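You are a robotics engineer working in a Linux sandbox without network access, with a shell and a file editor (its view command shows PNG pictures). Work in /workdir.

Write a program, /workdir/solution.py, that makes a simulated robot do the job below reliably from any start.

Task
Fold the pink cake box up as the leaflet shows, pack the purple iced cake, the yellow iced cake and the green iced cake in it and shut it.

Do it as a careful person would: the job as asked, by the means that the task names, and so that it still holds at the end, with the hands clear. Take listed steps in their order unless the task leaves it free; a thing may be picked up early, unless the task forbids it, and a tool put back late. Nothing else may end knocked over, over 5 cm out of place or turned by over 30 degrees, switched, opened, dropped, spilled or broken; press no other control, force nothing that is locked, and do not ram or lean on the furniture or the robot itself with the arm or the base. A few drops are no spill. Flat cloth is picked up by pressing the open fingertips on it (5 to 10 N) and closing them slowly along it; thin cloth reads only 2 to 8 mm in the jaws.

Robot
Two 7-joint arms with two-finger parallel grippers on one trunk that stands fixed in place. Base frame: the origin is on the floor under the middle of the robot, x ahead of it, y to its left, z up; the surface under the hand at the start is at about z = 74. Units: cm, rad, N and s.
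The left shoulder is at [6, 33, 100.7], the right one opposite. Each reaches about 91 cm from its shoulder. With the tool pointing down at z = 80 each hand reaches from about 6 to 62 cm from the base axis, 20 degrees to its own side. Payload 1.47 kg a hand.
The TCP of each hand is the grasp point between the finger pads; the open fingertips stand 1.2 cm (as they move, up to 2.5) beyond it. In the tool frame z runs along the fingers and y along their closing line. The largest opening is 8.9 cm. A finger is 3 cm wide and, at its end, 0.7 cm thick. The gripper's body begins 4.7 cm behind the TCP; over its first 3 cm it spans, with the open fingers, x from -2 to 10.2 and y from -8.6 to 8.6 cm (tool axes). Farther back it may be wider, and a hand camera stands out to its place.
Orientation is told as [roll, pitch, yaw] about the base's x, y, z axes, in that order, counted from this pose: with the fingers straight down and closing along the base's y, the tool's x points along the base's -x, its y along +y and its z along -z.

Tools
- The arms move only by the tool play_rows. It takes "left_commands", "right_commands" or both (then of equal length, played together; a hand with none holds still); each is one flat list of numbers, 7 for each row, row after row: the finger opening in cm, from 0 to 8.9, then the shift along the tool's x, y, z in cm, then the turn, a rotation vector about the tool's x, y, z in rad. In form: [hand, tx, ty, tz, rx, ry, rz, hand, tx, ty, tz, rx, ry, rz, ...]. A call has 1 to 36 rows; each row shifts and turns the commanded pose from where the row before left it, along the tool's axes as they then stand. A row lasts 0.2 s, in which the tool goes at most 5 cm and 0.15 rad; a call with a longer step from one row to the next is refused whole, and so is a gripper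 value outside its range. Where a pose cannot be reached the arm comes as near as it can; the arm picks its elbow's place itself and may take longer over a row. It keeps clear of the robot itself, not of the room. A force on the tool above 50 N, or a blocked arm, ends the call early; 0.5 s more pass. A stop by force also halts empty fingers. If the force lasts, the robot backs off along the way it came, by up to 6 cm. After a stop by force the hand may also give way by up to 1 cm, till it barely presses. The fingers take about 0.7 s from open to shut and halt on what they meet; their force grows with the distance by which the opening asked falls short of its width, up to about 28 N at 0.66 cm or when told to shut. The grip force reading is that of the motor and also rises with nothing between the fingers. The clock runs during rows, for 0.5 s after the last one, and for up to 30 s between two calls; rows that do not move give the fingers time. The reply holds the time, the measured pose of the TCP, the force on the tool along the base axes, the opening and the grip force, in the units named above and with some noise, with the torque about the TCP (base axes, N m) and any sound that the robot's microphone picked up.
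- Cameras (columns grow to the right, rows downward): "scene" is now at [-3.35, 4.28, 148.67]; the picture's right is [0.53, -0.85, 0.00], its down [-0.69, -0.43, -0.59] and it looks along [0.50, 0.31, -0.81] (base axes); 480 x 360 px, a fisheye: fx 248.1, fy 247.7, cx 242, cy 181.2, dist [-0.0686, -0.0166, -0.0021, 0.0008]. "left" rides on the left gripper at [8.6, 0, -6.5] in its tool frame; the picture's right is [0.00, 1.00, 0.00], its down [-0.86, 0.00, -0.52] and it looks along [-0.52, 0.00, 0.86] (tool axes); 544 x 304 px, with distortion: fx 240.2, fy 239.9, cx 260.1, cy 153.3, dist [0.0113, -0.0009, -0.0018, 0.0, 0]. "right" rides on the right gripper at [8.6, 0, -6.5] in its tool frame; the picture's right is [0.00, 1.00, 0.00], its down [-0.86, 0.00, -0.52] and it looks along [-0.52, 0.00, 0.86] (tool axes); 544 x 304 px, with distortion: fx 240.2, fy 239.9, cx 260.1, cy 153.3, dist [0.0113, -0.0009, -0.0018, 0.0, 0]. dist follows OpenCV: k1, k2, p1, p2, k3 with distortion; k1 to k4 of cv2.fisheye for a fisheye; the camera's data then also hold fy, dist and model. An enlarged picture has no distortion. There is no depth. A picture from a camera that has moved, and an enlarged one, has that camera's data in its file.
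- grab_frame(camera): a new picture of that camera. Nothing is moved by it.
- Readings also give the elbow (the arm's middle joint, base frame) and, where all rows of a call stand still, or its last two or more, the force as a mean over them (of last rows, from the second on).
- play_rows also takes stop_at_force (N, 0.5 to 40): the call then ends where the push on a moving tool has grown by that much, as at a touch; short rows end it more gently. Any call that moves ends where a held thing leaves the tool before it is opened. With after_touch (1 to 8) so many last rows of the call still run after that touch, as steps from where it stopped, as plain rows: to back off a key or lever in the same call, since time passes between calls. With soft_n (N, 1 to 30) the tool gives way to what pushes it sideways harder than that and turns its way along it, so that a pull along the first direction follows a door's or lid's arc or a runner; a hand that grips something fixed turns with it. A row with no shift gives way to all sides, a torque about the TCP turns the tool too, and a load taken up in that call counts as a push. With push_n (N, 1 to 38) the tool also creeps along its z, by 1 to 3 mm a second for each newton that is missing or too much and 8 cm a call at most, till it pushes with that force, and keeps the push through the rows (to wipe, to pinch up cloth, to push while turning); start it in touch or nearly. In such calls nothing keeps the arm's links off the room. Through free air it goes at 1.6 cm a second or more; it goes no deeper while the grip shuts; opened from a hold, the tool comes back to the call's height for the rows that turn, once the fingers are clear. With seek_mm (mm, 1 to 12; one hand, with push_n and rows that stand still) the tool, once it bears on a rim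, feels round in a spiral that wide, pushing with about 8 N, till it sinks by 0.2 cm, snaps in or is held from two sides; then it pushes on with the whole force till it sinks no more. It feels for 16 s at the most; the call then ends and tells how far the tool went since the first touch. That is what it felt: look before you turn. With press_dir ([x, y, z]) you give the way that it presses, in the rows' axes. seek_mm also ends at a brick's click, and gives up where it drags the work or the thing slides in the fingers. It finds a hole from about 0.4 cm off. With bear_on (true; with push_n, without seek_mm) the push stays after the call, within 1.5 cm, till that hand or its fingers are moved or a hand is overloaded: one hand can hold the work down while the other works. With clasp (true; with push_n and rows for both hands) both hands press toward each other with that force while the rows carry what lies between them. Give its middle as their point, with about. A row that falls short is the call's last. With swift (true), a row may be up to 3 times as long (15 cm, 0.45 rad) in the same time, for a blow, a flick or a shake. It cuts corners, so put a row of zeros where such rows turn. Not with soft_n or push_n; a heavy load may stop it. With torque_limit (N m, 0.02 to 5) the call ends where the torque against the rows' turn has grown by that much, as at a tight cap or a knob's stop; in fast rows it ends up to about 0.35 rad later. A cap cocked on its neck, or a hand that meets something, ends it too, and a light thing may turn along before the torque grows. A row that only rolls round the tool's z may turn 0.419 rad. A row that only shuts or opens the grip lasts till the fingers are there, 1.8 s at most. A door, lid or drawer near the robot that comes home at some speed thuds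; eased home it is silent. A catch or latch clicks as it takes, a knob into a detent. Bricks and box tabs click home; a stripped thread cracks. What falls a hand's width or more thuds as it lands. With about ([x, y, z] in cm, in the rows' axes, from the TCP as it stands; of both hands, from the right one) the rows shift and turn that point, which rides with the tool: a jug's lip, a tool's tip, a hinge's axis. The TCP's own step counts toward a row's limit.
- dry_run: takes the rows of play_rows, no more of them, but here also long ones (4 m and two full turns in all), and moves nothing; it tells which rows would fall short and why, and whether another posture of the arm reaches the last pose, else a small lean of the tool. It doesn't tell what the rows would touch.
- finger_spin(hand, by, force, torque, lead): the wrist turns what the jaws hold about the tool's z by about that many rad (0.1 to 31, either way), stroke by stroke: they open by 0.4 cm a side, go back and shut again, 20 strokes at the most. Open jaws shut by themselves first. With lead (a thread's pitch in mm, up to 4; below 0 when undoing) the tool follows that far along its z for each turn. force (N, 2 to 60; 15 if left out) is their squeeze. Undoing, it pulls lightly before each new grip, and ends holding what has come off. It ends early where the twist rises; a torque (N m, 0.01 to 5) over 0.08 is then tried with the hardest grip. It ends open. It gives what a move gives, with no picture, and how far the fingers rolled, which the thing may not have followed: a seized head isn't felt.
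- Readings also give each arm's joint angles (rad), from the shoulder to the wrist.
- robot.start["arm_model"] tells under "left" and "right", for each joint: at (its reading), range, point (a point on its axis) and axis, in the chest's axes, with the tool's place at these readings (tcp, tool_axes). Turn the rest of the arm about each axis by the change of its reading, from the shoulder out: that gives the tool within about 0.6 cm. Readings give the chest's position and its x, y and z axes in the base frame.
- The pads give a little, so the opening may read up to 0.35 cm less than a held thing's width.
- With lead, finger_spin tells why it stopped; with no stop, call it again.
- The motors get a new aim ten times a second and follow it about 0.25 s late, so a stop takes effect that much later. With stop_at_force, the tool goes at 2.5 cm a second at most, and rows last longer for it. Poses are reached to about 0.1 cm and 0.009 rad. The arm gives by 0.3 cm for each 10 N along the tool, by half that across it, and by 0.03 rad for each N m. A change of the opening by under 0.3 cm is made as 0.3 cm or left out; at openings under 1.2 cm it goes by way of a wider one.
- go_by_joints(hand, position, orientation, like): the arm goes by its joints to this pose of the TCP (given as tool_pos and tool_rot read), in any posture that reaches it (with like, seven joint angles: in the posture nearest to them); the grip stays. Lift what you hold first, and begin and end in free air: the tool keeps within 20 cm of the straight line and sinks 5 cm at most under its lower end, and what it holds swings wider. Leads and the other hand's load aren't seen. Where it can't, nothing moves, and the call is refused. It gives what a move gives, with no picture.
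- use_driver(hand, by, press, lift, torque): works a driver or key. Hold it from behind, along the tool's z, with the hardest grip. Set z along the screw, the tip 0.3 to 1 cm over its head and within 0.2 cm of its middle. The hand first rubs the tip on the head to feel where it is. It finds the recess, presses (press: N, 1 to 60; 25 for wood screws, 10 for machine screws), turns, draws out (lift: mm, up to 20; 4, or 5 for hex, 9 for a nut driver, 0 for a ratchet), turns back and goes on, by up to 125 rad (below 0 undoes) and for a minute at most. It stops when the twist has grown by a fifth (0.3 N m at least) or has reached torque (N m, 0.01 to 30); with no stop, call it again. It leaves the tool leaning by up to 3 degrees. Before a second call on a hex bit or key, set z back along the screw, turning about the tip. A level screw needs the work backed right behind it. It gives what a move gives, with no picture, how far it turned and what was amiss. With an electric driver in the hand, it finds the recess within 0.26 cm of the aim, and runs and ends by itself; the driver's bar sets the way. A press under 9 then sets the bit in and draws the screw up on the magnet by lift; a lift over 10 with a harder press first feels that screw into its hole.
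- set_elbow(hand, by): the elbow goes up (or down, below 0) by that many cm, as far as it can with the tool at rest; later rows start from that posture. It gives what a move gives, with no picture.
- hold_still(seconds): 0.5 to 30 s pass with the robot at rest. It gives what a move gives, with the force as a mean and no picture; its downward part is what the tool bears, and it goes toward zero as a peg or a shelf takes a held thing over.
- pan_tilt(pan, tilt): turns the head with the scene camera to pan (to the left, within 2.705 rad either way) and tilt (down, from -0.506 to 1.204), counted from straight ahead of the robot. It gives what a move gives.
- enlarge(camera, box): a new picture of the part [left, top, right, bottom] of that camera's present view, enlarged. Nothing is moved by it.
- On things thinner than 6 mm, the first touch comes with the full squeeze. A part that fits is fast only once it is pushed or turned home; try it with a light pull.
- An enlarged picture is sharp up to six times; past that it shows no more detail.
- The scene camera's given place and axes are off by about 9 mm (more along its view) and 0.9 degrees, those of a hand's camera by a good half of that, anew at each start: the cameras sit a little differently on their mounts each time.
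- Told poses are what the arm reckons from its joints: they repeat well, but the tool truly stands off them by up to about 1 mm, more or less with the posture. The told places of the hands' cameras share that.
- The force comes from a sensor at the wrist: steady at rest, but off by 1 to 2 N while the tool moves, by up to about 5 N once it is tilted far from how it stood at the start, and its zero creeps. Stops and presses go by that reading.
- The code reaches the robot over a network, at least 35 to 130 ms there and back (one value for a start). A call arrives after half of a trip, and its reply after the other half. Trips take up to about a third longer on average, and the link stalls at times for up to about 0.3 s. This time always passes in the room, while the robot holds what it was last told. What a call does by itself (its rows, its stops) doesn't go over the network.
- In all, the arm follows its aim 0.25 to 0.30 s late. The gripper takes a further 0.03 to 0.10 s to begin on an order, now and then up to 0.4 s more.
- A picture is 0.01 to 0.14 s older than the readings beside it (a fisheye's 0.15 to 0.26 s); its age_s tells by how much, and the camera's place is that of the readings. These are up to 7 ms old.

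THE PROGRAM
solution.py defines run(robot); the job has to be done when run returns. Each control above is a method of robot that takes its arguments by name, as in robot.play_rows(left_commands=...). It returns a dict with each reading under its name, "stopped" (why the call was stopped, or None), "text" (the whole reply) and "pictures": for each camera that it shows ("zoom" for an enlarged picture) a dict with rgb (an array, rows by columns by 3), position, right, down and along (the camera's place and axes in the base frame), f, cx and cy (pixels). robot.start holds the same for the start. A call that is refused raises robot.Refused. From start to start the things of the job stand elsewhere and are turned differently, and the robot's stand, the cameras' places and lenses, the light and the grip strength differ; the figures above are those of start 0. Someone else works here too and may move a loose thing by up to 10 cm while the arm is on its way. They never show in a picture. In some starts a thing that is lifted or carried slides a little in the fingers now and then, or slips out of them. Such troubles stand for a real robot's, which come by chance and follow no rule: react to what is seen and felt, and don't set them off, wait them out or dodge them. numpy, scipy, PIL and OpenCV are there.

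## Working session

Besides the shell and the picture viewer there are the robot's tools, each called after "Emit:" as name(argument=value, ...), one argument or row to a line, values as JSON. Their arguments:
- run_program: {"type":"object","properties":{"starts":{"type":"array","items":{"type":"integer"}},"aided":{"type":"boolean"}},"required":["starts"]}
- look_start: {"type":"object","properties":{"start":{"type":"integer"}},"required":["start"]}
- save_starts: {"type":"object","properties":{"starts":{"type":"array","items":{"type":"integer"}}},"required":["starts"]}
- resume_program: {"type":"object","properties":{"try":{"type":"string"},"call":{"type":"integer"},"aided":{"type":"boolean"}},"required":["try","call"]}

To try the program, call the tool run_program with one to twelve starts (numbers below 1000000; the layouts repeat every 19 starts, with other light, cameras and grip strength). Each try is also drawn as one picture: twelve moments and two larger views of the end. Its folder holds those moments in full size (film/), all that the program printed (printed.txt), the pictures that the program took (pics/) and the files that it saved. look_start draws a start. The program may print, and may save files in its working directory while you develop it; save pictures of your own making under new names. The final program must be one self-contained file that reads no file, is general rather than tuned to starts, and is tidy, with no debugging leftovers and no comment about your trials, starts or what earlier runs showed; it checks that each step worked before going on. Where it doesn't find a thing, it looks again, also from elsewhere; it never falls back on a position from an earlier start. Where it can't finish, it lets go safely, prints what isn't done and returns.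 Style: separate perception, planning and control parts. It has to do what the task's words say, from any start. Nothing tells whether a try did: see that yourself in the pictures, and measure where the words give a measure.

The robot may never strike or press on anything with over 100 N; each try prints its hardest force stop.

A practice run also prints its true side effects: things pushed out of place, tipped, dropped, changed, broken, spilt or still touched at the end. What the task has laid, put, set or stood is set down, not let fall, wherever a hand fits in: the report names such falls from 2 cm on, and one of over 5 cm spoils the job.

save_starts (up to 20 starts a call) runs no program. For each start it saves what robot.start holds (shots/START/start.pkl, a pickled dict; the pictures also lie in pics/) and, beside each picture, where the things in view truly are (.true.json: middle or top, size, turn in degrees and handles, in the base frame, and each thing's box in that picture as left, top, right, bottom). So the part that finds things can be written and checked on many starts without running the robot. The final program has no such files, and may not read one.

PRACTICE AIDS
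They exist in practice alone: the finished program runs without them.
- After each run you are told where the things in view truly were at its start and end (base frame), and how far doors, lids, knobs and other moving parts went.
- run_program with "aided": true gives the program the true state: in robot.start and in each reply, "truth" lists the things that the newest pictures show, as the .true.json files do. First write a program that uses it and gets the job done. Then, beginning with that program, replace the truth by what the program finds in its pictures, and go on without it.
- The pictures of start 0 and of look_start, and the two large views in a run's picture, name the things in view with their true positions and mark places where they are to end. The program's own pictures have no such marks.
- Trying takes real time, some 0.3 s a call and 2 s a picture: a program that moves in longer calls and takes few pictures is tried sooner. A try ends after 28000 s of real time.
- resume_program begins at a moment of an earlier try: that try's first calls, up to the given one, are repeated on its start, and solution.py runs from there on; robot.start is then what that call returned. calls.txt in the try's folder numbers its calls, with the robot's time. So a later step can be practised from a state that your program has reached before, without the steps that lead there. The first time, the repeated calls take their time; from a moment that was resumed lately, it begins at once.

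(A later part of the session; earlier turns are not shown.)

Emit:
run_program(
  starts=[1,9,15,16,0,2,3,4,5,6],
  aided=true,
)

```text
start 1: the program ran to its end; ended at 1011 s after 603 calls; force stops 0; side effects: none; picture: runs/057_start1/film.png
truly, at the start (base frame, cm): pink cake box middle [60.1, 19.2, 74.1], turned 96.0 degrees; purple iced cake middle [52.6, 49.0, 75.2], turned -54.0 degrees; pink cake box inside top [60.0, 19.2, 74.3], turned 96.0 degrees; yellow iced cake middle [58.7, 38.5, 75.2], turned -39.0 degrees; green iced cake middle [46.0, -1.4, 75.2], turned -129.0 degrees; pink cake box right lid wing middle [41.9, 27.2, 74.1], turned to 0.0 degrees (shut 90.0, open 0.0); pink cake box right back ear middle [50.4, 29.1, 74.1], turned to 0.0 degrees (shut 90.0, open 0.0); pink cake box left lid wing middle [43.8, 7.7, 74.1], turned to 0.0 degrees (shut 90.0, open 0.0); pink cake box left back ear middle [52.5, 7.6, 74.1], turned to 0.0 degrees (shut 90.0, open 0.0); pink cake box lid flap middle [35.3, 16.7, 74.1], turned to 0.0 degrees (shut 90.0, open 0.0); pink cake box lid middle [43.1, 17.5, 74.1], turned to -0.0 degrees (shut 90.0, open 0.0); pink cake box left side middle [61.2, 8.4, 74.1], turned to 0.0 degrees (shut 90.0, open 0.0); pink cake box right side middle [59.1, 30.0, 74.1], turned to 0.0 degrees (shut 90.0, open 0.0); pink cake box back wall middle [51.3, 18.3, 74.1], turned to -0.0 degrees (shut 90.0, open 0.0); pink cake box left front ear middle [70.2, 9.3, 74.1], turned to -0.0 degrees (shut 90.0, open 0.0); napkin middle [63.1, -24.4, 75.9], its own corners [[61.6, -27.1, 74.0], [52.6, -22.7, 74.1], [61.8, -15.9, 74.6], [75.9, -31.4, 74.1]], 24% lying open
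truly, at the end (base frame, cm): pink cake box middle [50.7, 11.8, 74.1], turned 3.0 degrees; purple iced cake middle [45.9, 12.2, 75.5], turned -86.0 degrees; pink cake box inside top [50.7, 12.0, 74.3], turned 3.0 degrees; yellow iced cake middle [50.7, 12.6, 75.5], turned -86.0 degrees; green iced cake middle [55.5, 12.5, 75.5], turned -89.0 degrees; napkin middle [63.1, -24.4, 75.9], its own corners [[61.6, -27.1, 74.0], [52.6, -22.7, 74.1], [61.8, -15.9, 74.6], [75.9, -31.4, 74.1]], 24% lying open; pink cake box wall top middle [51.1, 5.5, 78.5], turned to 81.0 degrees (shut 90.0, open 0.0); pink cake box left front ear middle [45.1, 5.2, 76.3], turned to 89.5 degrees (shut 90.0, open 0.0); pink cake box front wall middle [51.1, 5.1, 76.3], turned to 89.4 degrees (shut 90.0, open 0.0); pink cake box inner wall middle [51.0, 5.8, 76.4], turned to 97.9 degrees (shut 90.0, open 0.0); pink cake box lid flap middle [51.0, 6.3, 76.5], turned to 85.7 degrees (shut 90.0, open 0.0); pink cake box back wall middle [50.4, 18.6, 76.3], turned to 87.1 degrees (shut 90.0, open 0.0); pink cake box right front ear middle [57.0, 5.8, 76.3], turned to 89.5 degrees (shut 90.0, open 0.0); pink cake box left back ear middle [44.2, 17.8, 76.3], turned to 89.3 degrees (shut 90.0, open 0.0); pink cake box right back ear middle [56.6, 18.5, 76.3], turned to 89.3 degrees (shut 90.0, open 0.0); pink cake box left side middle [42.1, 11.4, 76.3], turned to 89.6 degrees (shut 90.0, open 0.0)
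truly, parts that move: pink cake box right lid wing turns from 90 (shut) to 0 (open) degrees: 0 at the start, 0 to 156.7 on the way, 93 at the end; pink cake box right back ear turns from 90 (shut) to 0 (open) degrees: 0 at the start, -56.4 to 144.4 on the way, 89.3 at the end; pink cake box left lid wing turns from 90 (shut) to 0 (open) degrees: 0 at the start, 0 to 153.5 on the way, 91 at the end; pink cake box left back ear turns from 90 (shut) to 0 (open) degrees: 0 at the start, -36 to 142.3 on the way, 89.3 at the end; pink cake box lid flap turns from 90 (shut) to 0 (open) degrees: 0 at the start, 0 to 121.4 on the way, 85.7 at the end; pink cake box lid turns from 90 (shut) to 0 (open) degrees: -0 at the start, -0.2 to 93.8 on the way, 93.8 at the end; pink cake box left side turns from 90 (shut) to 0 (open) degrees: 0 at the start, -0.1 to 148.5 on the way, 89.6 at the end; pink cake box right side turns from 90 (shut) to 0 (open) degrees: 0 at the start, 0 to 154.1 on the way, 89.8 at the end
The box is folded, packed and shut.
END [603 1011s] real 1394

start 9: the program ran to its end; ended at 1070 s after 657 calls; force stops 0; side effects: none; picture: runs/057_start9/film.png
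truly, at the start (base frame, cm): pink cake box middle [46.5, 19.9, 74.1], turned -72.0 degrees; purple iced cake middle [53.7, 43.2, 75.2], turned -58.0 degrees; pink cake box inside top [46.7, 20.0, 74.3], turned -72.0 degrees; yellow iced cake middle [29.3, 34.1, 75.2], turned 91.0 degrees; green iced cake middle [35.3, -13.0, 75.2], turned -87.0 degrees; pink cake box right front ear middle [41.1, 6.9, 74.1], turned to -0.0 degrees (shut 90.0, open 0.0); pink cake box right side middle [49.8, 9.6, 74.1], turned to 0.0 degrees (shut 90.0, open 0.0); pink cake box left front ear middle [34.6, 27.5, 74.1], turned to -0.0 degrees (shut 90.0, open 0.0); pink cake box right back ear middle [58.1, 12.3, 74.1], turned to 0.0 degrees (shut 90.0, open 0.0); pink cake box front wall middle [38.1, 17.2, 74.1], turned to -0.0 degrees (shut 90.0, open 0.0); pink cake box wall top middle [35.7, 16.5, 74.1], turned to -0.0 degrees (shut 90.0, open 0.0); pink cake box inner wall middle [33.4, 15.7, 74.1], turned to 0.0 degrees (shut 90.0, open 0.0); pink cake box left side middle [43.2, 30.2, 74.1], turned to 0.0 degrees (shut 90.0, open 0.0); pink cake box back wall middle [54.9, 22.6, 74.1], turned to -0.0 degrees (shut 90.0, open 0.0); pink cake box right lid wing middle [66.0, 15.8, 74.1], turned to 0.0 degrees (shut 90.0, open 0.0); pink cake box left back ear middle [51.6, 32.8, 74.1], turned to 0.0 degrees (shut 90.0, open 0.0)
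truly, at the end (base frame, cm): pink cake box middle [46.7, 2.7, 74.1], turned -4.0 degrees; purple iced cake middle [42.1, 3.6, 75.5], turned -95.0 degrees; pink cake box inside top [46.7, 2.9, 74.3], turned -4.0 degrees; yellow iced cake middle [46.7, 3.4, 75.5], turned 87.0 degrees; green iced cake middle [51.6, 2.8, 75.5], turned -94.0 degrees; napkin middle [53.0, -34.4, 75.9], its own corners [[51.6, -37.1, 74.0], [42.5, -32.7, 74.1], [51.8, -25.9, 74.6], [65.9, -41.5, 74.1]], 24% lying open; pink cake box wall top middle [46.3, -3.6, 78.5], turned to 80.7 degrees (shut 90.0, open 0.0); pink cake box front wall middle [46.3, -3.9, 76.3], turned to 89.4 degrees (shut 90.0, open 0.0); pink cake box inner wall middle [46.3, -3.2, 76.4], turned to 98.2 degrees (shut 90.0, open 0.0); pink cake box lid flap middle [46.3, -2.8, 76.7], turned to 86.2 degrees (shut 90.0, open 0.0); pink cake box left front ear middle [40.3, -3.2, 76.3], turned to 89.5 degrees (shut 90.0, open 0.0); pink cake box right front ear middle [52.2, -4.0, 76.3], turned to 89.5 degrees (shut 90.0, open 0.0); pink cake box left back ear middle [41.0, 9.5, 76.3], turned to 89.3 degrees (shut 90.0, open 0.0); pink cake box back wall middle [47.2, 9.5, 76.3], turned to 87.1 degrees (shut 90.0, open 0.0); pink cake box right back ear middle [53.4, 8.6, 76.3], turned to 89.3 degrees (shut 90.0, open 0.0); pink cake box lid middle [46.8, 3.4, 78.4], turned to 93.3 degrees (shut 90.0, open 0.0)
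truly, parts that move: pink cake box right front ear turns from 90 (shut) to 0 (open) degrees: -0 at the start, -42.4 to 144.9 on the way, 89.5 at the end; pink cake box right side turns from 90 (shut) to 0 (open) degrees: 0 at the start, -0.1 to 150.2 on the way, 89.7 at the end; pink cake box left front ear turns from 90 (shut) to 0 (open) degrees: -0 at the start, -30.7 to 148.6 on the way, 89.5 at the end; pink cake box right back ear turns from 90 (shut) to 0 (open) degrees: 0 at the start, -42.3 to 144.5 on the way, 89.3 at the end; pink cake box front wall turns from 90 (shut) to 0 (open) degrees: -0 at the start, -0 to 90.7 on the way, 89.4 at the end; pink cake box wall top turns from 90 (shut) to 0 (open) degrees: -0 at the start, -0.6 to 98.3 on the way, 80.7 at the end; pink cake box inner wall turns from 90 (shut) to 0 (open) degrees: 0 at the start, -0.7 to 109.8 on the way, 98.2 at the end; pink cake box left side turns from 90 (shut) to 0 (open) degrees: 0 at the start, 0 to 147.2 on the way, 89.4 at the end
Could not raise the front wall: it stands at 0 degrees
The box is folded, packed and shut.
END [657 1070s] real 1497

start 15: the program ran to its end; ended at 1107 s after 662 calls; force stops 0; side effects: none; picture: runs/057_start15/film.png
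truly, at the start (base frame, cm): pink cake box middle [55.6, 18.4, 74.1], turned -79.0 degrees; purple iced cake middle [52.5, 40.1, 75.2], turned -140.0 degrees; pink cake box inside top [55.8, 18.5, 74.3], turned -79.0 degrees; yellow iced cake middle [43.6, 43.1, 75.2], turned 116.0 degrees; green iced cake middle [69.0, -6.3, 75.2], turned -78.0 degrees; pink cake box left front ear middle [44.6, 27.2, 74.1], turned to -0.0 degrees (shut 90.0, open 0.0); pink cake box right front ear middle [48.9, 6.1, 74.1], turned to -0.0 degrees (shut 90.0, open 0.0); pink cake box inner wall middle [42.1, 15.7, 74.1], turned to 0.0 degrees (shut 90.0, open 0.0); pink cake box wall top middle [44.5, 16.2, 74.1], turned to -0.0 degrees (shut 90.0, open 0.0); pink cake box right side middle [57.7, 7.8, 74.1], turned to 0.0 degrees (shut 90.0, open 0.0); pink cake box left side middle [53.5, 29.0, 74.1], turned to 0.0 degrees (shut 90.0, open 0.0); pink cake box front wall middle [46.9, 16.7, 74.1], turned to -0.0 degrees (shut 90.0, open 0.0); pink cake box right back ear middle [66.3, 9.6, 74.1], turned to 0.0 degrees (shut 90.0, open 0.0); pink cake box left back ear middle [62.1, 30.7, 74.1], turned to 0.0 degrees (shut 90.0, open 0.0); pink cake box back wall middle [64.3, 20.2, 74.1], turned to -0.0 degrees (shut 90.0, open 0.0); pink cake box right lid wing middle [74.6, 12.2, 74.1], turned to 0.0 degrees (shut 90.0, open 0.0)
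truly, at the end (base frame, cm): pink cake box middle [50.0, 2.7, 74.1], turned -3.0 degrees; purple iced cake middle [52.5, 40.1, 75.2], turned -140.0 degrees; pink cake box inside top [50.0, 2.8, 74.3], turned -3.0 degrees; yellow iced cake middle [43.6, 43.1, 75.2], turned 116.0 degrees; green iced cake middle [69.1, -19.4, 75.2], turned -78.0 degrees; pink cake box lid flap middle [50.8, 19.3, 88.3], turned to 66.1 degrees (shut 90.0, open 0.0); pink cake box wall top middle [49.7, -3.7, 78.5], turned to 81.2 degrees (shut 90.0, open 0.0); napkin middle [63.0, -34.4, 75.9], its own corners [[61.6, -37.1, 74.0], [52.5, -32.7, 74.1], [61.8, -25.9, 74.6], [75.9, -41.5, 74.1]], 24% lying open; pink cake box front wall middle [49.7, -4.0, 76.3], turned to 89.4 degrees (shut 90.0, open 0.0); pink cake box inner wall middle [49.7, -3.3, 76.4], turned to 97.7 degrees (shut 90.0, open 0.0); pink cake box lid middle [50.6, 16.2, 82.0], turned to 6.2 degrees (shut 90.0, open 0.0); pink cake box right lid wing middle [58.7, 14.8, 83.2], turned to 93.4 degrees (shut 90.0, open 0.0); pink cake box left lid wing middle [42.4, 15.5, 83.2], turned to 91.4 degrees (shut 90.0, open 0.0); pink cake box left side middle [41.3, 3.1, 76.3], turned to 89.0 degrees (shut 90.0, open 0.0); pink cake box right side middle [58.6, 2.3, 76.3], turned to 89.9 degrees (shut 90.0, open 0.0); pink cake box back wall middle [50.4, 10.9, 75.7], turned to 45.1 degrees (shut 90.0, open 0.0)
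truly, parts that move: pink cake box left front ear turns from 90 (shut) to 0 (open) degrees: -0 at the start, -27.9 to 148.5 on the way, 89.5 at the end; pink cake box right front ear turns from 90 (shut) to 0 (open) degrees: -0 at the start, -36.5 to 147.8 on the way, 89.5 at the end; pink cake box inner wall turns from 90 (shut) to 0 (open) degrees: 0 at the start, 0 to 108.9 on the way, 97.7 at the end; pink cake box wall top turns from 90 (shut) to 0 (open) degrees: -0 at the start, -0.1 to 98.3 on the way, 81.2 at the end; pink cake box right side turns from 90 (shut) to 0 (open) degrees: 0 at the start, -0.1 to 148.6 on the way, 89.9 at the end; pink cake box left side turns from 90 (shut) to 0 (open) degrees: 0 at the start, -0.1 to 146.5 on the way, 89 at the end; pink cake box front wall turns from 90 (shut) to 0 (open) degrees: -0 at the start, -0 to 90.8 on the way, 89.4 at the end; pink cake box right back ear turns from 90 (shut) to 0 (open) degrees: 0 at the start, -36.4 to 144.1 on the way, 86.1 at the end
Could not pack the purple cake: the purple cake does not keep still
Could not pack the purple cake: the purple cake does not keep still
Could not pack the purple cake: the purple cake does not keep still
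Not done: pack the purple cake, pack the yellow cake, pack the green cake, shut the lid
END [662 1106s] real 1566

start 16: the program ran to its end; ended at 1132 s after 660 calls; force stops 0; side effects: none; picture: runs/057_start16/film.png
truly, at the start (base frame, cm): pink cake box middle [40.8, 30.7, 74.1], turned -111.0 degrees; purple iced cake middle [30.6, 54.7, 75.2], turned 54.0 degrees; pink cake box inside top [41.0, 30.7, 74.3], turned -111.0 degrees; yellow iced cake middle [53.1, 48.9, 75.2], turned 127.0 degrees; green iced cake middle [38.4, 11.5, 75.2], turned 13.0 degrees; pink cake box right back ear middle [45.1, 17.5, 74.1], turned to 0.0 degrees (shut 90.0, open 0.0); pink cake box right lid wing middle [53.5, 15.3, 74.1], turned to 0.0 degrees (shut 90.0, open 0.0); pink cake box inner wall middle [28.0, 35.7, 74.1], turned to 0.0 degrees (shut 90.0, open 0.0); pink cake box wall top middle [30.3, 34.8, 74.1], turned to -0.0 degrees (shut 90.0, open 0.0); pink cake box front wall middle [32.6, 33.9, 74.1], turned to -0.0 degrees (shut 90.0, open 0.0); pink cake box right side middle [36.9, 20.6, 74.1], turned to 0.0 degrees (shut 90.0, open 0.0); pink cake box left front ear middle [36.3, 44.0, 74.1], turned to -0.0 degrees (shut 90.0, open 0.0); pink cake box back wall middle [49.0, 27.5, 74.1], turned to -0.0 degrees (shut 90.0, open 0.0); pink cake box left side middle [44.7, 40.8, 74.1], turned to 0.0 degrees (shut 90.0, open 0.0); pink cake box lid middle [56.8, 24.5, 74.1], turned to -0.0 degrees (shut 90.0, open 0.0); pink cake box right front ear middle [28.5, 23.9, 74.1], turned to -0.0 degrees (shut 90.0, open 0.0)
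truly, at the end (base frame, cm): pink cake box middle [44.4, 17.1, 74.1], turned -2.0 degrees; purple iced cake middle [39.7, 17.7, 75.5], turned 88.0 degrees; pink cake box inside top [44.4, 17.3, 74.3], turned -2.0 degrees; yellow iced cake middle [44.4, 17.7, 75.5], turned 90.0 degrees; green iced cake middle [49.1, 17.6, 75.5], turned 87.0 degrees; napkin middle [53.0, -19.4, 75.9], its own corners [[51.6, -22.1, 74.0], [42.5, -17.7, 74.1], [51.8, -10.9, 74.6], [65.9, -26.5, 74.1]], 24% lying open; pink cake box wall top middle [44.2, 10.8, 78.5], turned to 81.5 degrees (shut 90.0, open 0.0); pink cake box front wall middle [44.2, 10.5, 76.3], turned to 89.4 degrees (shut 90.0, open 0.0); pink cake box left front ear middle [38.3, 11.0, 76.3], turned to 89.5 degrees (shut 90.0, open 0.0); pink cake box inner wall middle [44.3, 11.2, 76.4], turned to 97.5 degrees (shut 90.0, open 0.0); pink cake box lid flap middle [44.3, 11.6, 76.9], turned to 87.0 degrees (shut 90.0, open 0.0); pink cake box right front ear middle [50.1, 10.6, 76.2], turned to 89.6 degrees (shut 90.0, open 0.0); pink cake box back wall middle [44.6, 23.9, 76.3], turned to 87.0 degrees (shut 90.0, open 0.0); pink cake box left back ear middle [38.4, 23.7, 76.3], turned to 89.3 degrees (shut 90.0, open 0.0); pink cake box right back ear middle [50.8, 23.3, 76.2], turned to 89.4 degrees (shut 90.0, open 0.0); pink cake box lid middle [44.4, 17.9, 78.5], turned to 92.3 degrees (shut 90.0, open 0.0)
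truly, parts that move: pink cake box right back ear turns from 90 (shut) to 0 (open) degrees: 0 at the start, -66.7 to 146 on the way, 89.4 at the end; pink cake box right lid wing turns from 90 (shut) to 0 (open) degrees: 0 at the start, 0 to 157.6 on the way, 93.5 at the end; pink cake box inner wall turns from 90 (shut) to 0 (open) degrees: 0 at the start, 0 to 109.5 on the way, 97.5 at the end; pink cake box wall top turns from 90 (shut) to 0 (open) degrees: -0 at the start, -0.1 to 98.3 on the way, 81.5 at the end; pink cake box front wall turns from 90 (shut) to 0 (open) degrees: -0 at the start, -0 to 90.7 on the way, 89.4 at the end; pink cake box right side turns from 90 (shut) to 0 (open) degrees: 0 at the start, -0.2 to 157.2 on the way, 91.2 at the end; pink cake box left front ear turns from 90 (shut) to 0 (open) degrees: -0 at the start, -37 to 144.4 on the way, 89.5 at the end; pink cake box back wall turns from 90 (shut) to 0 (open) degrees: -0 at the start, -0.3 to 90.6 on the way, 87 at the end
The box is folded, packed and shut.
END [660 1132s] real 1557

start 0: the program ran to its end; ended at 1096 s after 637 calls; force stops 0; side effects: none; picture: runs/057_start0/film.png
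truly, at the start (base frame, cm): pink cake box middle [50.2, 24.1, 74.1], turned -59.0 degrees; purple iced cake middle [42.5, 46.2, 75.2], turned 139.0 degrees; pink cake box inside top [50.4, 24.2, 74.3], turned -59.0 degrees; yellow iced cake middle [53.6, 49.2, 75.2], turned 144.0 degrees; green iced cake middle [64.0, 7.0, 75.2], turned 148.0 degrees; pink cake box right front ear middle [47.9, 10.2, 74.1], turned to -0.0 degrees (shut 90.0, open 0.0); pink cake box right side middle [55.7, 14.8, 74.1], turned to 0.0 degrees (shut 90.0, open 0.0); pink cake box inner wall middle [38.4, 17.1, 74.1], turned to 0.0 degrees (shut 90.0, open 0.0); pink cake box wall top middle [40.5, 18.4, 74.1], turned to -0.0 degrees (shut 90.0, open 0.0); pink cake box front wall middle [42.6, 19.6, 74.1], turned to -0.0 degrees (shut 90.0, open 0.0); pink cake box left front ear middle [36.9, 28.8, 74.1], turned to -0.0 degrees (shut 90.0, open 0.0); pink cake box left side middle [44.7, 33.4, 74.1], turned to 0.0 degrees (shut 90.0, open 0.0); pink cake box right back ear middle [63.2, 19.3, 74.1], turned to 0.0 degrees (shut 90.0, open 0.0); pink cake box left back ear middle [52.3, 37.9, 74.1], turned to 0.0 degrees (shut 90.0, open 0.0); napkin middle [63.0, -24.4, 75.9], its own corners [[61.6, -27.1, 74.0], [52.5, -22.7, 74.1], [61.8, -15.9, 74.6], [75.9, -31.5, 74.1]], 24% lying open; pink cake box back wall middle [57.8, 28.6, 74.1], turned to -0.0 degrees (shut 90.0, open 0.0)
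truly, at the end (base frame, cm): pink cake box middle [50.2, 12.9, 74.1], turned -1.0 degrees; purple iced cake middle [45.4, 13.7, 75.5], turned 88.0 degrees; pink cake box inside top [50.2, 13.1, 74.3], turned -1.0 degrees; yellow iced cake middle [50.2, 13.6, 75.5], turned -90.0 degrees; pink cake box wall top middle [50.0, 6.6, 78.5], turned to 82.6 degrees (shut 90.0, open 0.0); napkin middle [63.0, -24.4, 75.9], its own corners [[61.6, -27.1, 74.0], [52.5, -22.7, 74.1], [61.8, -15.9, 74.6], [75.9, -31.5, 74.1]], 24% lying open; pink cake box front wall middle [50.0, 6.2, 76.3], turned to 89.4 degrees (shut 90.0, open 0.0); pink cake box left front ear middle [44.1, 6.7, 76.3], turned to 89.5 degrees (shut 90.0, open 0.0); pink cake box inner wall middle [50.0, 7.0, 76.4], turned to 96.4 degrees (shut 90.0, open 0.0); pink cake box lid flap middle [50.1, 7.4, 76.9], turned to 87.2 degrees (shut 90.0, open 0.0); pink cake box right front ear middle [56.0, 6.5, 76.3], turned to 89.5 degrees (shut 90.0, open 0.0); pink cake box left back ear middle [44.0, 19.4, 76.3], turned to 89.3 degrees (shut 90.0, open 0.0); pink cake box back wall middle [50.3, 19.7, 76.3], turned to 87.0 degrees (shut 90.0, open 0.0); pink cake box right back ear middle [56.5, 19.2, 76.3], turned to 89.3 degrees (shut 90.0, open 0.0); pink cake box lid middle [50.2, 13.7, 78.6], turned to 92.1 degrees (shut 90.0, open 0.0); pink cake box left lid wing middle [42.0, 13.5, 77.0], turned to 91.6 degrees (shut 90.0, open 0.0)
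truly, parts that move: pink cake box right front ear turns from 90 (shut) to 0 (open) degrees: -0 at the start, -58.2 to 149.6 on the way, 89.5 at the end; pink cake box right side turns from 90 (shut) to 0 (open) degrees: 0 at the start, -0.3 to 154.6 on the way, 90.1 at the end; pink cake box inner wall turns from 90 (shut) to 0 (open) degrees: 0 at the start, 0 to 109.3 on the way, 96.4 at the end; pink cake box wall top turns from 90 (shut) to 0 (open) degrees: -0 at the start, -0.1 to 98.5 on the way, 82.6 at the end; pink cake box front wall turns from 90 (shut) to 0 (open) degrees: -0 at the start, -0.1 to 90.8 on the way, 89.4 at the end; pink cake box left front ear turns from 90 (shut) to 0 (open) degrees: -0 at the start, -28.2 to 147.2 on the way, 89.5 at the end; pink cake box left side turns from 90 (shut) to 0 (open) degrees: 0 at the start, 0 to 146.6 on the way, 89.1 at the end; pink cake box right back ear turns from 90 (shut) to 0 (open) degrees: 0 at the start, -58.1 to 143.2 on the way, 89.3 at the end
Could not roll the inner wall over the ears: the tabs did not click home
The box is folded, packed and shut.
END [637 1096s] real 1480

start 2: the program ran to its end; ended at 1044 s after 620 calls; force stops 0; side effects: none; picture: runs/057_start2/film.png
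truly, at the start (base frame, cm): pink cake box middle [42.5, 16.7, 74.1], turned -82.0 degrees; purple iced cake middle [38.0, 40.0, 75.2], turned -63.0 degrees; pink cake box inside top [42.6, 16.7, 74.3], turned -82.0 degrees; yellow iced cake middle [56.6, 38.7, 75.2], turned -8.0 degrees; green iced cake middle [40.4, -4.1, 75.2], turned 41.0 degrees; pink cake box left front ear middle [32.1, 26.2, 74.1], turned to -0.0 degrees (shut 90.0, open 0.0); pink cake box right side middle [43.9, 6.0, 74.1], turned to 0.0 degrees (shut 90.0, open 0.0); pink cake box right back ear middle [52.6, 7.2, 74.1], turned to 0.0 degrees (shut 90.0, open 0.0); pink cake box right front ear middle [34.9, 4.8, 74.1], turned to -0.0 degrees (shut 90.0, open 0.0); pink cake box back wall middle [51.2, 17.9, 74.1], turned to -0.0 degrees (shut 90.0, open 0.0); pink cake box left side middle [41.0, 27.4, 74.1], turned to 0.0 degrees (shut 90.0, open 0.0); pink cake box front wall middle [33.7, 15.6, 74.1], turned to -0.0 degrees (shut 90.0, open 0.0); pink cake box right lid wing middle [61.0, 9.3, 74.1], turned to 0.0 degrees (shut 90.0, open 0.0); pink cake box wall top middle [31.2, 15.2, 74.1], turned to -0.0 degrees (shut 90.0, open 0.0); pink cake box lid middle [59.4, 19.0, 74.1], turned to -0.0 degrees (shut 90.0, open 0.0); pink cake box inner wall middle [28.8, 14.9, 74.1], turned to -0.0 degrees (shut 90.0, open 0.0)
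truly, at the end (base frame, cm): pink cake box middle [47.0, 2.6, 74.1], turned -3.0 degrees; purple iced cake middle [42.2, 3.4, 75.5], turned -92.0 degrees; pink cake box inside top [47.0, 2.7, 74.3], turned -3.0 degrees; yellow iced cake middle [47.1, 3.1, 75.5], turned 87.0 degrees; green iced cake middle [51.9, 2.8, 75.5], turned 88.0 degrees; napkin middle [58.1, -34.4, 75.9], its own corners [[56.6, -37.1, 74.0], [47.6, -32.7, 74.1], [56.8, -25.9, 74.6], [70.9, -41.4, 74.1]], 24% lying open; pink cake box wall top middle [46.6, -3.8, 78.5], turned to 81.0 degrees (shut 90.0, open 0.0); pink cake box front wall middle [46.6, -4.1, 76.3], turned to 89.4 degrees (shut 90.0, open 0.0); pink cake box inner wall middle [46.6, -3.4, 76.4], turned to 97.9 degrees (shut 90.0, open 0.0); pink cake box left front ear middle [40.7, -3.4, 76.3], turned to 89.5 degrees (shut 90.0, open 0.0); pink cake box lid flap middle [46.6, -2.9, 76.3], turned to 84.9 degrees (shut 90.0, open 0.0); pink cake box right front ear middle [52.5, -4.1, 76.3], turned to 89.5 degrees (shut 90.0, open 0.0); pink cake box back wall middle [47.3, 9.3, 76.3], turned to 87.2 degrees (shut 90.0, open 0.0); pink cake box left back ear middle [41.1, 9.3, 76.3], turned to 89.3 degrees (shut 90.0, open 0.0); pink cake box right back ear middle [53.5, 8.6, 76.3], turned to 89.3 degrees (shut 90.0, open 0.0); pink cake box lid middle [47.0, 3.3, 78.2], turned to 94.7 degrees (shut 90.0, open 0.0)
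truly, parts that move: pink cake box left front ear turns from 90 (shut) to 0 (open) degrees: -0 at the start, -37.7 to 148.1 on the way, 89.5 at the end; pink cake box right side turns from 90 (shut) to 0 (open) degrees: 0 at the start, -0.1 to 152 on the way, 89.9 at the end; pink cake box right back ear turns from 90 (shut) to 0 (open) degrees: 0 at the start, -49 to 144.5 on the way, 89.3 at the end; pink cake box right front ear turns from 90 (shut) to 0 (open) degrees: -0 at the start, -49.1 to 148.1 on the way, 89.5 at the end; pink cake box back wall turns from 90 (shut) to 0 (open) degrees: -0 at the start, -0.2 to 90.6 on the way, 87.2 at the end; pink cake box left side turns from 90 (shut) to 0 (open) degrees: 0 at the start, 0 to 148.8 on the way, 89.7 at the end; pink cake box front wall turns from 90 (shut) to 0 (open) degrees: -0 at the start, -0 to 90.6 on the way, 89.4 at the end; pink cake box right lid wing turns from 90 (shut) to 0 (open) degrees: 0 at the start, 0 to 156.9 on the way, 93.2 at the end
Could not slide the blank into place: the right hand came down on something
The box is folded, packed and shut.
END [620 1044s] real 1511

start 3: the program ran to its end; ended at 1069 s after 646 calls; force stops 0; side effects: none; picture: runs/057_start3/film.png
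truly, at the start (base frame, cm): pink cake box middle [37.8, 22.3, 74.1], turned -92.0 degrees; purple iced cake middle [35.2, 43.3, 75.2], turned -156.0 degrees; pink cake box inside top [38.0, 22.3, 74.3], turned -92.0 degrees; yellow iced cake middle [54.7, 37.8, 75.2], turned -178.0 degrees; green iced cake middle [42.2, 3.4, 75.2], turned -53.0 degrees; pink cake box left front ear middle [29.1, 33.4, 74.1], turned to -0.0 degrees (shut 90.0, open 0.0); pink cake box left side middle [38.2, 33.1, 74.1], turned to 0.0 degrees (shut 90.0, open 0.0); pink cake box wall top middle [26.5, 22.7, 74.1], turned to -0.0 degrees (shut 90.0, open 0.0); pink cake box inner wall middle [24.0, 22.8, 74.1], turned to -0.0 degrees (shut 90.0, open 0.0); pink cake box front wall middle [29.0, 22.6, 74.1], turned to -0.0 degrees (shut 90.0, open 0.0); pink cake box right side middle [37.4, 11.5, 74.1], turned to 0.0 degrees (shut 90.0, open 0.0); pink cake box right back ear middle [46.1, 11.2, 74.1], turned to 0.0 degrees (shut 90.0, open 0.0); pink cake box right front ear middle [28.4, 11.8, 74.1], turned to -0.0 degrees (shut 90.0, open 0.0); pink cake box left back ear middle [46.9, 32.7, 74.1], turned to 0.0 degrees (shut 90.0, open 0.0); pink cake box right lid wing middle [54.8, 11.8, 74.1], turned to 0.0 degrees (shut 90.0, open 0.0); pink cake box back wall middle [46.6, 21.9, 74.1], turned to -0.0 degrees (shut 90.0, open 0.0)
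truly, at the end (base frame, cm): pink cake box middle [47.5, 7.8, 74.1], turned -1.0 degrees; purple iced cake middle [42.9, 8.3, 75.5], turned -90.0 degrees; pink cake box inside top [47.5, 7.9, 74.3], turned -1.0 degrees; yellow iced cake middle [47.7, 8.3, 75.5], turned -93.0 degrees; green iced cake middle [52.3, 8.3, 75.5], turned -92.0 degrees; napkin middle [53.0, -29.4, 75.9], its own corners [[51.6, -32.1, 74.0], [42.5, -27.7, 74.1], [51.8, -20.9, 74.6], [65.9, -36.5, 74.1]], 24% lying open; pink cake box wall top middle [47.4, 1.4, 78.5], turned to 81.0 degrees (shut 90.0, open 0.0); pink cake box front wall middle [47.4, 1.1, 76.3], turned to 89.4 degrees (shut 90.0, open 0.0); pink cake box left front ear middle [41.4, 1.5, 76.3], turned to 89.5 degrees (shut 90.0, open 0.0); pink cake box inner wall middle [47.4, 1.8, 76.4], turned to 97.9 degrees (shut 90.0, open 0.0); pink cake box lid flap middle [47.4, 2.2, 76.7], turned to 86.2 degrees (shut 90.0, open 0.0); pink cake box right front ear middle [53.3, 1.3, 76.3], turned to 89.5 degrees (shut 90.0, open 0.0); pink cake box back wall middle [47.6, 14.5, 76.3], turned to 87.1 degrees (shut 90.0, open 0.0); pink cake box left back ear middle [41.4, 14.2, 76.3], turned to 89.3 degrees (shut 90.0, open 0.0); pink cake box right back ear middle [53.8, 14.0, 76.3], turned to 89.3 degrees (shut 90.0, open 0.0); pink cake box lid middle [47.5, 8.5, 78.4], turned to 93.2 degrees (shut 90.0, open 0.0)
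truly, parts that move: pink cake box left front ear turns from 90 (shut) to 0 (open) degrees: -0 at the start, -41.6 to 145.4 on the way, 89.5 at the end; pink cake box left side turns from 90 (shut) to 0 (open) degrees: 0 at the start, 0 to 149.8 on the way, 89.9 at the end; pink cake box wall top turns from 90 (shut) to 0 (open) degrees: -0 at the start, -0.1 to 98.1 on the way, 81 at the end; pink cake box inner wall turns from 90 (shut) to 0 (open) degrees: -0 at the start, -0 to 109 on the way, 97.9 at the end; pink cake box front wall turns from 90 (shut) to 0 (open) degrees: -0 at the start, -0 to 90.7 on the way, 89.4 at the end; pink cake box right side turns from 90 (shut) to 0 (open) degrees: 0 at the start, -0.1 to 155.8 on the way, 89.7 at the end; pink cake box right back ear turns from 90 (shut) to 0 (open) degrees: 0 at the start, -62.2 to 142.7 on the way, 89.3 at the end; pink cake box right front ear turns from 90 (shut) to 0 (open) degrees: -0 at the start, -62.3 to 149.9 on the way, 89.5 at the end
The box is folded, packed and shut.
END [646 1069s] real 1537

start 4: the program ran to its end; ended at 1157 s after 674 calls; force stops 0; side effects: none; picture: runs/057_start4/film.png
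truly, at the start (base frame, cm): pink cake box middle [52.8, 12.0, 74.1], turned -57.0 degrees; purple iced cake middle [41.8, 31.9, 75.2], turned -28.0 degrees; pink cake box inside top [53.0, 12.1, 74.3], turned -57.0 degrees; yellow iced cake middle [51.7, 34.0, 75.2], turned -42.0 degrees; green iced cake middle [44.7, -19.6, 75.2], turned 13.0 degrees; pink cake box right front ear middle [51.1, -2.0, 74.1], turned to -0.0 degrees (shut 90.0, open 0.0); pink cake box right side middle [58.7, 2.9, 74.1], turned to 0.0 degrees (shut 90.0, open 0.0); pink cake box front wall middle [45.4, 7.2, 74.1], turned to -0.0 degrees (shut 90.0, open 0.0); pink cake box right back ear middle [66.0, 7.7, 74.1], turned to 0.0 degrees (shut 90.0, open 0.0); pink cake box wall top middle [43.3, 5.8, 74.1], turned to -0.0 degrees (shut 90.0, open 0.0); pink cake box inner wall middle [41.3, 4.5, 74.1], turned to 0.0 degrees (shut 90.0, open 0.0); napkin middle [58.1, -34.4, 75.9], its own corners [[56.6, -37.1, 74.0], [47.6, -32.7, 74.1], [56.8, -25.9, 74.6], [70.9, -41.4, 74.1]], 24% lying open; pink cake box back wall middle [60.2, 16.8, 74.1], turned to -0.0 degrees (shut 90.0, open 0.0); pink cake box left side middle [46.9, 21.1, 74.1], turned to 0.0 degrees (shut 90.0, open 0.0); pink cake box right lid wing middle [72.7, 13.2, 74.1], turned to 0.0 degrees (shut 90.0, open 0.0); pink cake box left back ear middle [54.3, 25.8, 74.1], turned to 0.0 degrees (shut 90.0, open 0.0)
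truly, at the end (base frame, cm): pink cake box middle [47.7, 2.9, 74.1], turned -1.0 degrees; purple iced cake middle [43.0, 3.5, 75.5], turned -91.0 degrees; pink cake box inside top [47.7, 3.1, 74.3], turned -1.0 degrees; yellow iced cake middle [47.8, 3.5, 75.5], turned -88.0 degrees; green iced cake middle [52.3, 3.5, 75.5], turned 89.0 degrees; napkin middle [58.1, -34.4, 75.9], its own corners [[56.6, -37.1, 74.0], [47.6, -32.7, 74.1], [56.8, -25.9, 74.6], [70.9, -41.4, 74.1]], 24% lying open; pink cake box wall top middle [47.6, -3.4, 78.5], turned to 82.0 degrees (shut 90.0, open 0.0); pink cake box front wall middle [47.6, -3.7, 76.3], turned to 89.4 degrees (shut 90.0, open 0.0); pink cake box left front ear middle [41.7, -3.3, 76.3], turned to 89.5 degrees (shut 90.0, open 0.0); pink cake box inner wall middle [47.6, -3.0, 76.4], turned to 96.9 degrees (shut 90.0, open 0.0); pink cake box lid flap middle [47.6, -2.6, 76.6], turned to 86.0 degrees (shut 90.0, open 0.0); pink cake box right front ear middle [53.5, -3.5, 76.3], turned to 89.6 degrees (shut 90.0, open 0.0); pink cake box back wall middle [47.9, 9.7, 76.3], turned to 87.1 degrees (shut 90.0, open 0.0); pink cake box left back ear middle [41.6, 9.4, 76.3], turned to 89.3 degrees (shut 90.0, open 0.0); pink cake box right back ear middle [54.0, 9.2, 76.3], turned to 89.4 degrees (shut 90.0, open 0.0); pink cake box lid middle [47.7, 3.6, 78.4], turned to 93.5 degrees (shut 90.0, open 0.0)
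truly, parts that move: pink cake box right front ear turns from 90 (shut) to 0 (open) degrees: -0 at the start, -57.9 to 146.3 on the way, 89.6 at the end; pink cake box right side turns from 90 (shut) to 0 (open) degrees: 0 at the start, -0.1 to 154.5 on the way, 90.2 at the end; pink cake box front wall turns from 90 (shut) to 0 (open) degrees: -0 at the start, -0 to 90.7 on the way, 89.4 at the end; pink cake box right back ear turns from 90 (shut) to 0 (open) degrees: 0 at the start, -57.9 to 144.9 on the way, 89.4 at the end; pink cake box wall top turns from 90 (shut) to 0 (open) degrees: -0 at the start, -0.1 to 98.4 on the way, 82 at the end; pink cake box inner wall turns from 90 (shut) to 0 (open) degrees: 0 at the start, 0 to 109.6 on the way, 96.9 at the end; pink cake box back wall turns from 90 (shut) to 0 (open) degrees: -0 at the start, -0.2 to 90.6 on the way, 87.1 at the end; pink cake box left side turns from 90 (shut) to 0 (open) degrees: 0 at the start, -0.1 to 148.6 on the way, 89.6 at the end
Could not fold the near side: the edge slipped off the pad
Could not fold the flap: the edge slipped off the pad
The box is folded, packed and shut.
END [674 1157s] real 1637

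start 5: the program ran to its end; ended at 1089 s after 700 calls; force stops 0; side effects: none; picture: runs/057_start5/film.png
truly, at the start (base frame, cm): pink cake box middle [47.6, 19.0, 74.1], turned -103.0 degrees; purple iced cake middle [67.6, 45.8, 75.2], turned -154.0 degrees; pink cake box inside top [47.8, 19.0, 74.3], turned -103.0 degrees; yellow iced cake middle [51.1, 40.4, 75.2], turned 61.0 degrees; green iced cake middle [58.6, -1.6, 75.2], turned 109.0 degrees; pink cake box right back ear middle [53.8, 6.6, 74.1], turned to 0.0 degrees (shut 90.0, open 0.0); pink cake box right side middle [45.3, 8.5, 74.1], turned to 0.0 degrees (shut 90.0, open 0.0); pink cake box left front ear middle [41.1, 31.5, 74.1], turned to -0.0 degrees (shut 90.0, open 0.0); pink cake box right lid wing middle [62.4, 5.7, 74.1], turned to 0.0 degrees (shut 90.0, open 0.0); pink cake box left side middle [50.0, 29.6, 74.1], turned to 0.0 degrees (shut 90.0, open 0.0); pink cake box back wall middle [56.2, 17.1, 74.1], turned to -0.0 degrees (shut 90.0, open 0.0); pink cake box right front ear middle [36.4, 10.5, 74.1], turned to -0.0 degrees (shut 90.0, open 0.0); pink cake box lid middle [64.3, 15.3, 74.1], turned to -0.0 degrees (shut 90.0, open 0.0); pink cake box wall top middle [36.6, 21.5, 74.1], turned to -0.0 degrees (shut 90.0, open 0.0); pink cake box front wall middle [39.0, 21.0, 74.1], turned to -0.0 degrees (shut 90.0, open 0.0); pink cake box inner wall middle [34.2, 22.0, 74.1], turned to 0.0 degrees (shut 90.0, open 0.0)
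truly, at the end (base frame, cm): pink cake box middle [47.9, 7.9, 74.1], turned -3.0 degrees; purple iced cake middle [67.6, 45.8, 75.2], turned -154.0 degrees; pink cake box inside top [47.9, 8.1, 74.3], turned -3.0 degrees; yellow iced cake middle [51.1, 40.4, 75.2], turned 61.0 degrees; green iced cake middle [59.2, -14.3, 75.2], turned 109.0 degrees; napkin middle [58.0, -29.4, 75.9], its own corners [[56.6, -32.1, 74.0], [47.5, -27.7, 74.1], [56.8, -20.9, 74.6], [70.9, -36.5, 74.1]], 24% lying open; pink cake box wall top middle [47.6, 1.6, 78.5], turned to 80.9 degrees (shut 90.0, open 0.0); pink cake box front wall middle [47.6, 1.3, 76.3], turned to 89.4 degrees (shut 90.0, open 0.0); pink cake box inner wall middle [47.6, 2.0, 76.4], turned to 98.0 degrees (shut 90.0, open 0.0); pink cake box left front ear middle [41.7, 1.9, 76.3], turned to 89.6 degrees (shut 90.0, open 0.0); pink cake box lid flap middle [48.7, 24.1, 88.6], turned to 65.6 degrees (shut 90.0, open 0.0); pink cake box right lid wing middle [56.6, 19.8, 83.4], turned to 93.6 degrees (shut 90.0, open 0.0); leaflet middle [88.0, 25.1, 87.3], turned -89.0 degrees; pink cake box left side middle [39.3, 8.4, 76.3], turned to 90.0 degrees (shut 90.0, open 0.0); pink cake box right side middle [56.5, 7.5, 76.3], turned to 90.2 degrees (shut 90.0, open 0.0); pink cake box lid middle [48.5, 21.3, 82.2], turned to 6.7 degrees (shut 90.0, open 0.0)
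truly, parts that move: pink cake box right back ear turns from 90 (shut) to 0 (open) degrees: 0 at the start, -42.8 to 144.2 on the way, 86.5 at the end; pink cake box right side turns from 90 (shut) to 0 (open) degrees: 0 at the start, -0.2 to 150.2 on the way, 90.2 at the end; pink cake box left front ear turns from 90 (shut) to 0 (open) degrees: -0 at the start, -46.3 to 147.4 on the way, 89.6 at the end; pink cake box right lid wing turns from 90 (shut) to 0 (open) degrees: 0 at the start, 0 to 157.7 on the way, 93.6 at the end; pink cake box left side turns from 90 (shut) to 0 (open) degrees: 0 at the start, 0 to 151 on the way, 90 at the end; pink cake box back wall turns from 90 (shut) to 0 (open) degrees: -0 at the start, -0.3 to 46.4 on the way, 46.4 at the end; pink cake box right front ear turns from 90 (shut) to 0 (open) degrees: -0 at the start, -42.9 to 145.7 on the way, 89.6 at the end; pink cake box lid turns from 90 (shut) to 0 (open) degrees: -0 at the start, -0.2 to 18.1 on the way, 6.7 at the end
Could not pack the purple cake: the purple cake does not keep still
Could not pack the purple cake: the purple cake does not keep still
Could not pack the purple cake: the purple cake does not keep still
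Not done: pack the purple cake, pack the yellow cake, pack the green cake, shut the lid
END [700 1089s] real 1467

start 6: the program ran to its end; ended at 1173 s after 698 calls; force stops 0; side effects: none; picture: runs/057_start6/film.png
truly, at the start (base frame, cm): pink cake box middle [56.5, 9.7, 74.1], turned -159.0 degrees; purple iced cake middle [36.2, 39.6, 75.2], turned 34.0 degrees; pink cake box inside top [56.6, 9.6, 74.3], turned -159.0 degrees; yellow iced cake middle [68.3, 29.7, 75.2], turned 112.0 degrees; green iced cake middle [42.4, -6.6, 75.2], turned -169.0 degrees; pink cake box right back ear middle [49.7, -2.4, 74.1], turned to 0.0 degrees (shut 90.0, open 0.0); pink cake box right side middle [46.5, 5.8, 74.1], turned to 0.0 degrees (shut 90.0, open 0.0); pink cake box inner wall middle [51.5, 22.5, 74.1], turned to 0.0 degrees (shut 90.0, open 0.0); pink cake box right lid wing middle [53.8, -10.0, 74.1], turned to 0.0 degrees (shut 90.0, open 0.0); pink cake box wall top middle [52.4, 20.3, 74.1], turned to -0.0 degrees (shut 90.0, open 0.0); pink cake box front wall middle [53.3, 17.9, 74.1], turned to -0.0 degrees (shut 90.0, open 0.0); pink cake box right front ear middle [43.2, 14.2, 74.1], turned to -0.0 degrees (shut 90.0, open 0.0); pink cake box back wall middle [59.7, 1.5, 74.1], turned to -0.0 degrees (shut 90.0, open 0.0); pink cake box left front ear middle [63.3, 22.1, 74.1], turned to -0.0 degrees (shut 90.0, open 0.0); pink cake box lid middle [62.8, -6.2, 74.1], turned to -0.0 degrees (shut 90.0, open 0.0); pink cake box lid flap middle [65.6, -13.5, 74.1], turned to 0.0 degrees (shut 90.0, open 0.0)
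truly, at the end (base frame, cm): pink cake box middle [47.6, 2.5, 74.1], turned -4.0 degrees; purple iced cake middle [42.9, 3.4, 75.5], turned 86.0 degrees; pink cake box inside top [47.6, 2.6, 74.3], turned -4.0 degrees; yellow iced cake middle [47.5, 3.1, 75.5], turned 88.0 degrees; green iced cake middle [52.5, 2.8, 75.5], turned -95.0 degrees; napkin middle [58.0, -34.4, 75.9], its own corners [[56.6, -37.1, 74.0], [47.5, -32.7, 74.1], [56.8, -25.9, 74.6], [70.9, -41.5, 74.1]], 24% lying open; pink cake box wall top middle [47.1, -3.9, 78.5], turned to 81.0 degrees (shut 90.0, open 0.0); pink cake box front wall middle [47.1, -4.2, 76.3], turned to 89.4 degrees (shut 90.0, open 0.0); pink cake box inner wall middle [47.2, -3.5, 76.4], turned to 97.9 degrees (shut 90.0, open 0.0); pink cake box lid flap middle [47.2, -3.1, 76.6], turned to 86.0 degrees (shut 90.0, open 0.0); pink cake box left front ear middle [41.2, -3.4, 76.3], turned to 89.5 degrees (shut 90.0, open 0.0); pink cake box right front ear middle [53.1, -4.3, 76.3], turned to 89.5 degrees (shut 90.0, open 0.0); pink cake box back wall middle [48.1, 9.2, 76.3], turned to 87.1 degrees (shut 90.0, open 0.0); pink cake box left back ear middle [41.8, 9.2, 76.3], turned to 89.3 degrees (shut 90.0, open 0.0); pink cake box right back ear middle [54.2, 8.3, 76.3], turned to 89.3 degrees (shut 90.0, open 0.0); pink cake box lid middle [47.6, 3.2, 78.4], turned to 93.6 degrees (shut 90.0, open 0.0)
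truly, parts that move: pink cake box right back ear turns from 90 (shut) to 0 (open) degrees: 0 at the start, -45.2 to 144.8 on the way, 89.3 at the end; pink cake box right side turns from 90 (shut) to 0 (open) degrees: 0 at the start, -0.1 to 150.9 on the way, 89.9 at the end; pink cake box inner wall turns from 90 (shut) to 0 (open) degrees: 0 at the start, 0 to 108.8 on the way, 97.9 at the end; pink cake box right lid wing turns from 90 (shut) to 0 (open) degrees: 0 at the start, 0 to 157.9 on the way, 93.7 at the end; pink cake box wall top turns from 90 (shut) to 0 (open) degrees: -0 at the start, -0.1 to 98.2 on the way, 81 at the end; pink cake box front wall turns from 90 (shut) to 0 (open) degrees: -0 at the start, -0 to 90.8 on the way, 89.4 at the end; pink cake box right front ear turns from 90 (shut) to 0 (open) degrees: -0 at the start, -45.2 to 147.1 on the way, 89.5 at the end; pink cake box back wall turns from 90 (shut) to 0 (open) degrees: -0 at the start, -0.3 to 90.6 on the way, 87.1 at the end
Could not slide the blank into place: the blank does not get there
The box is folded, packed and shut.
END [698 1173s] real 1578
```

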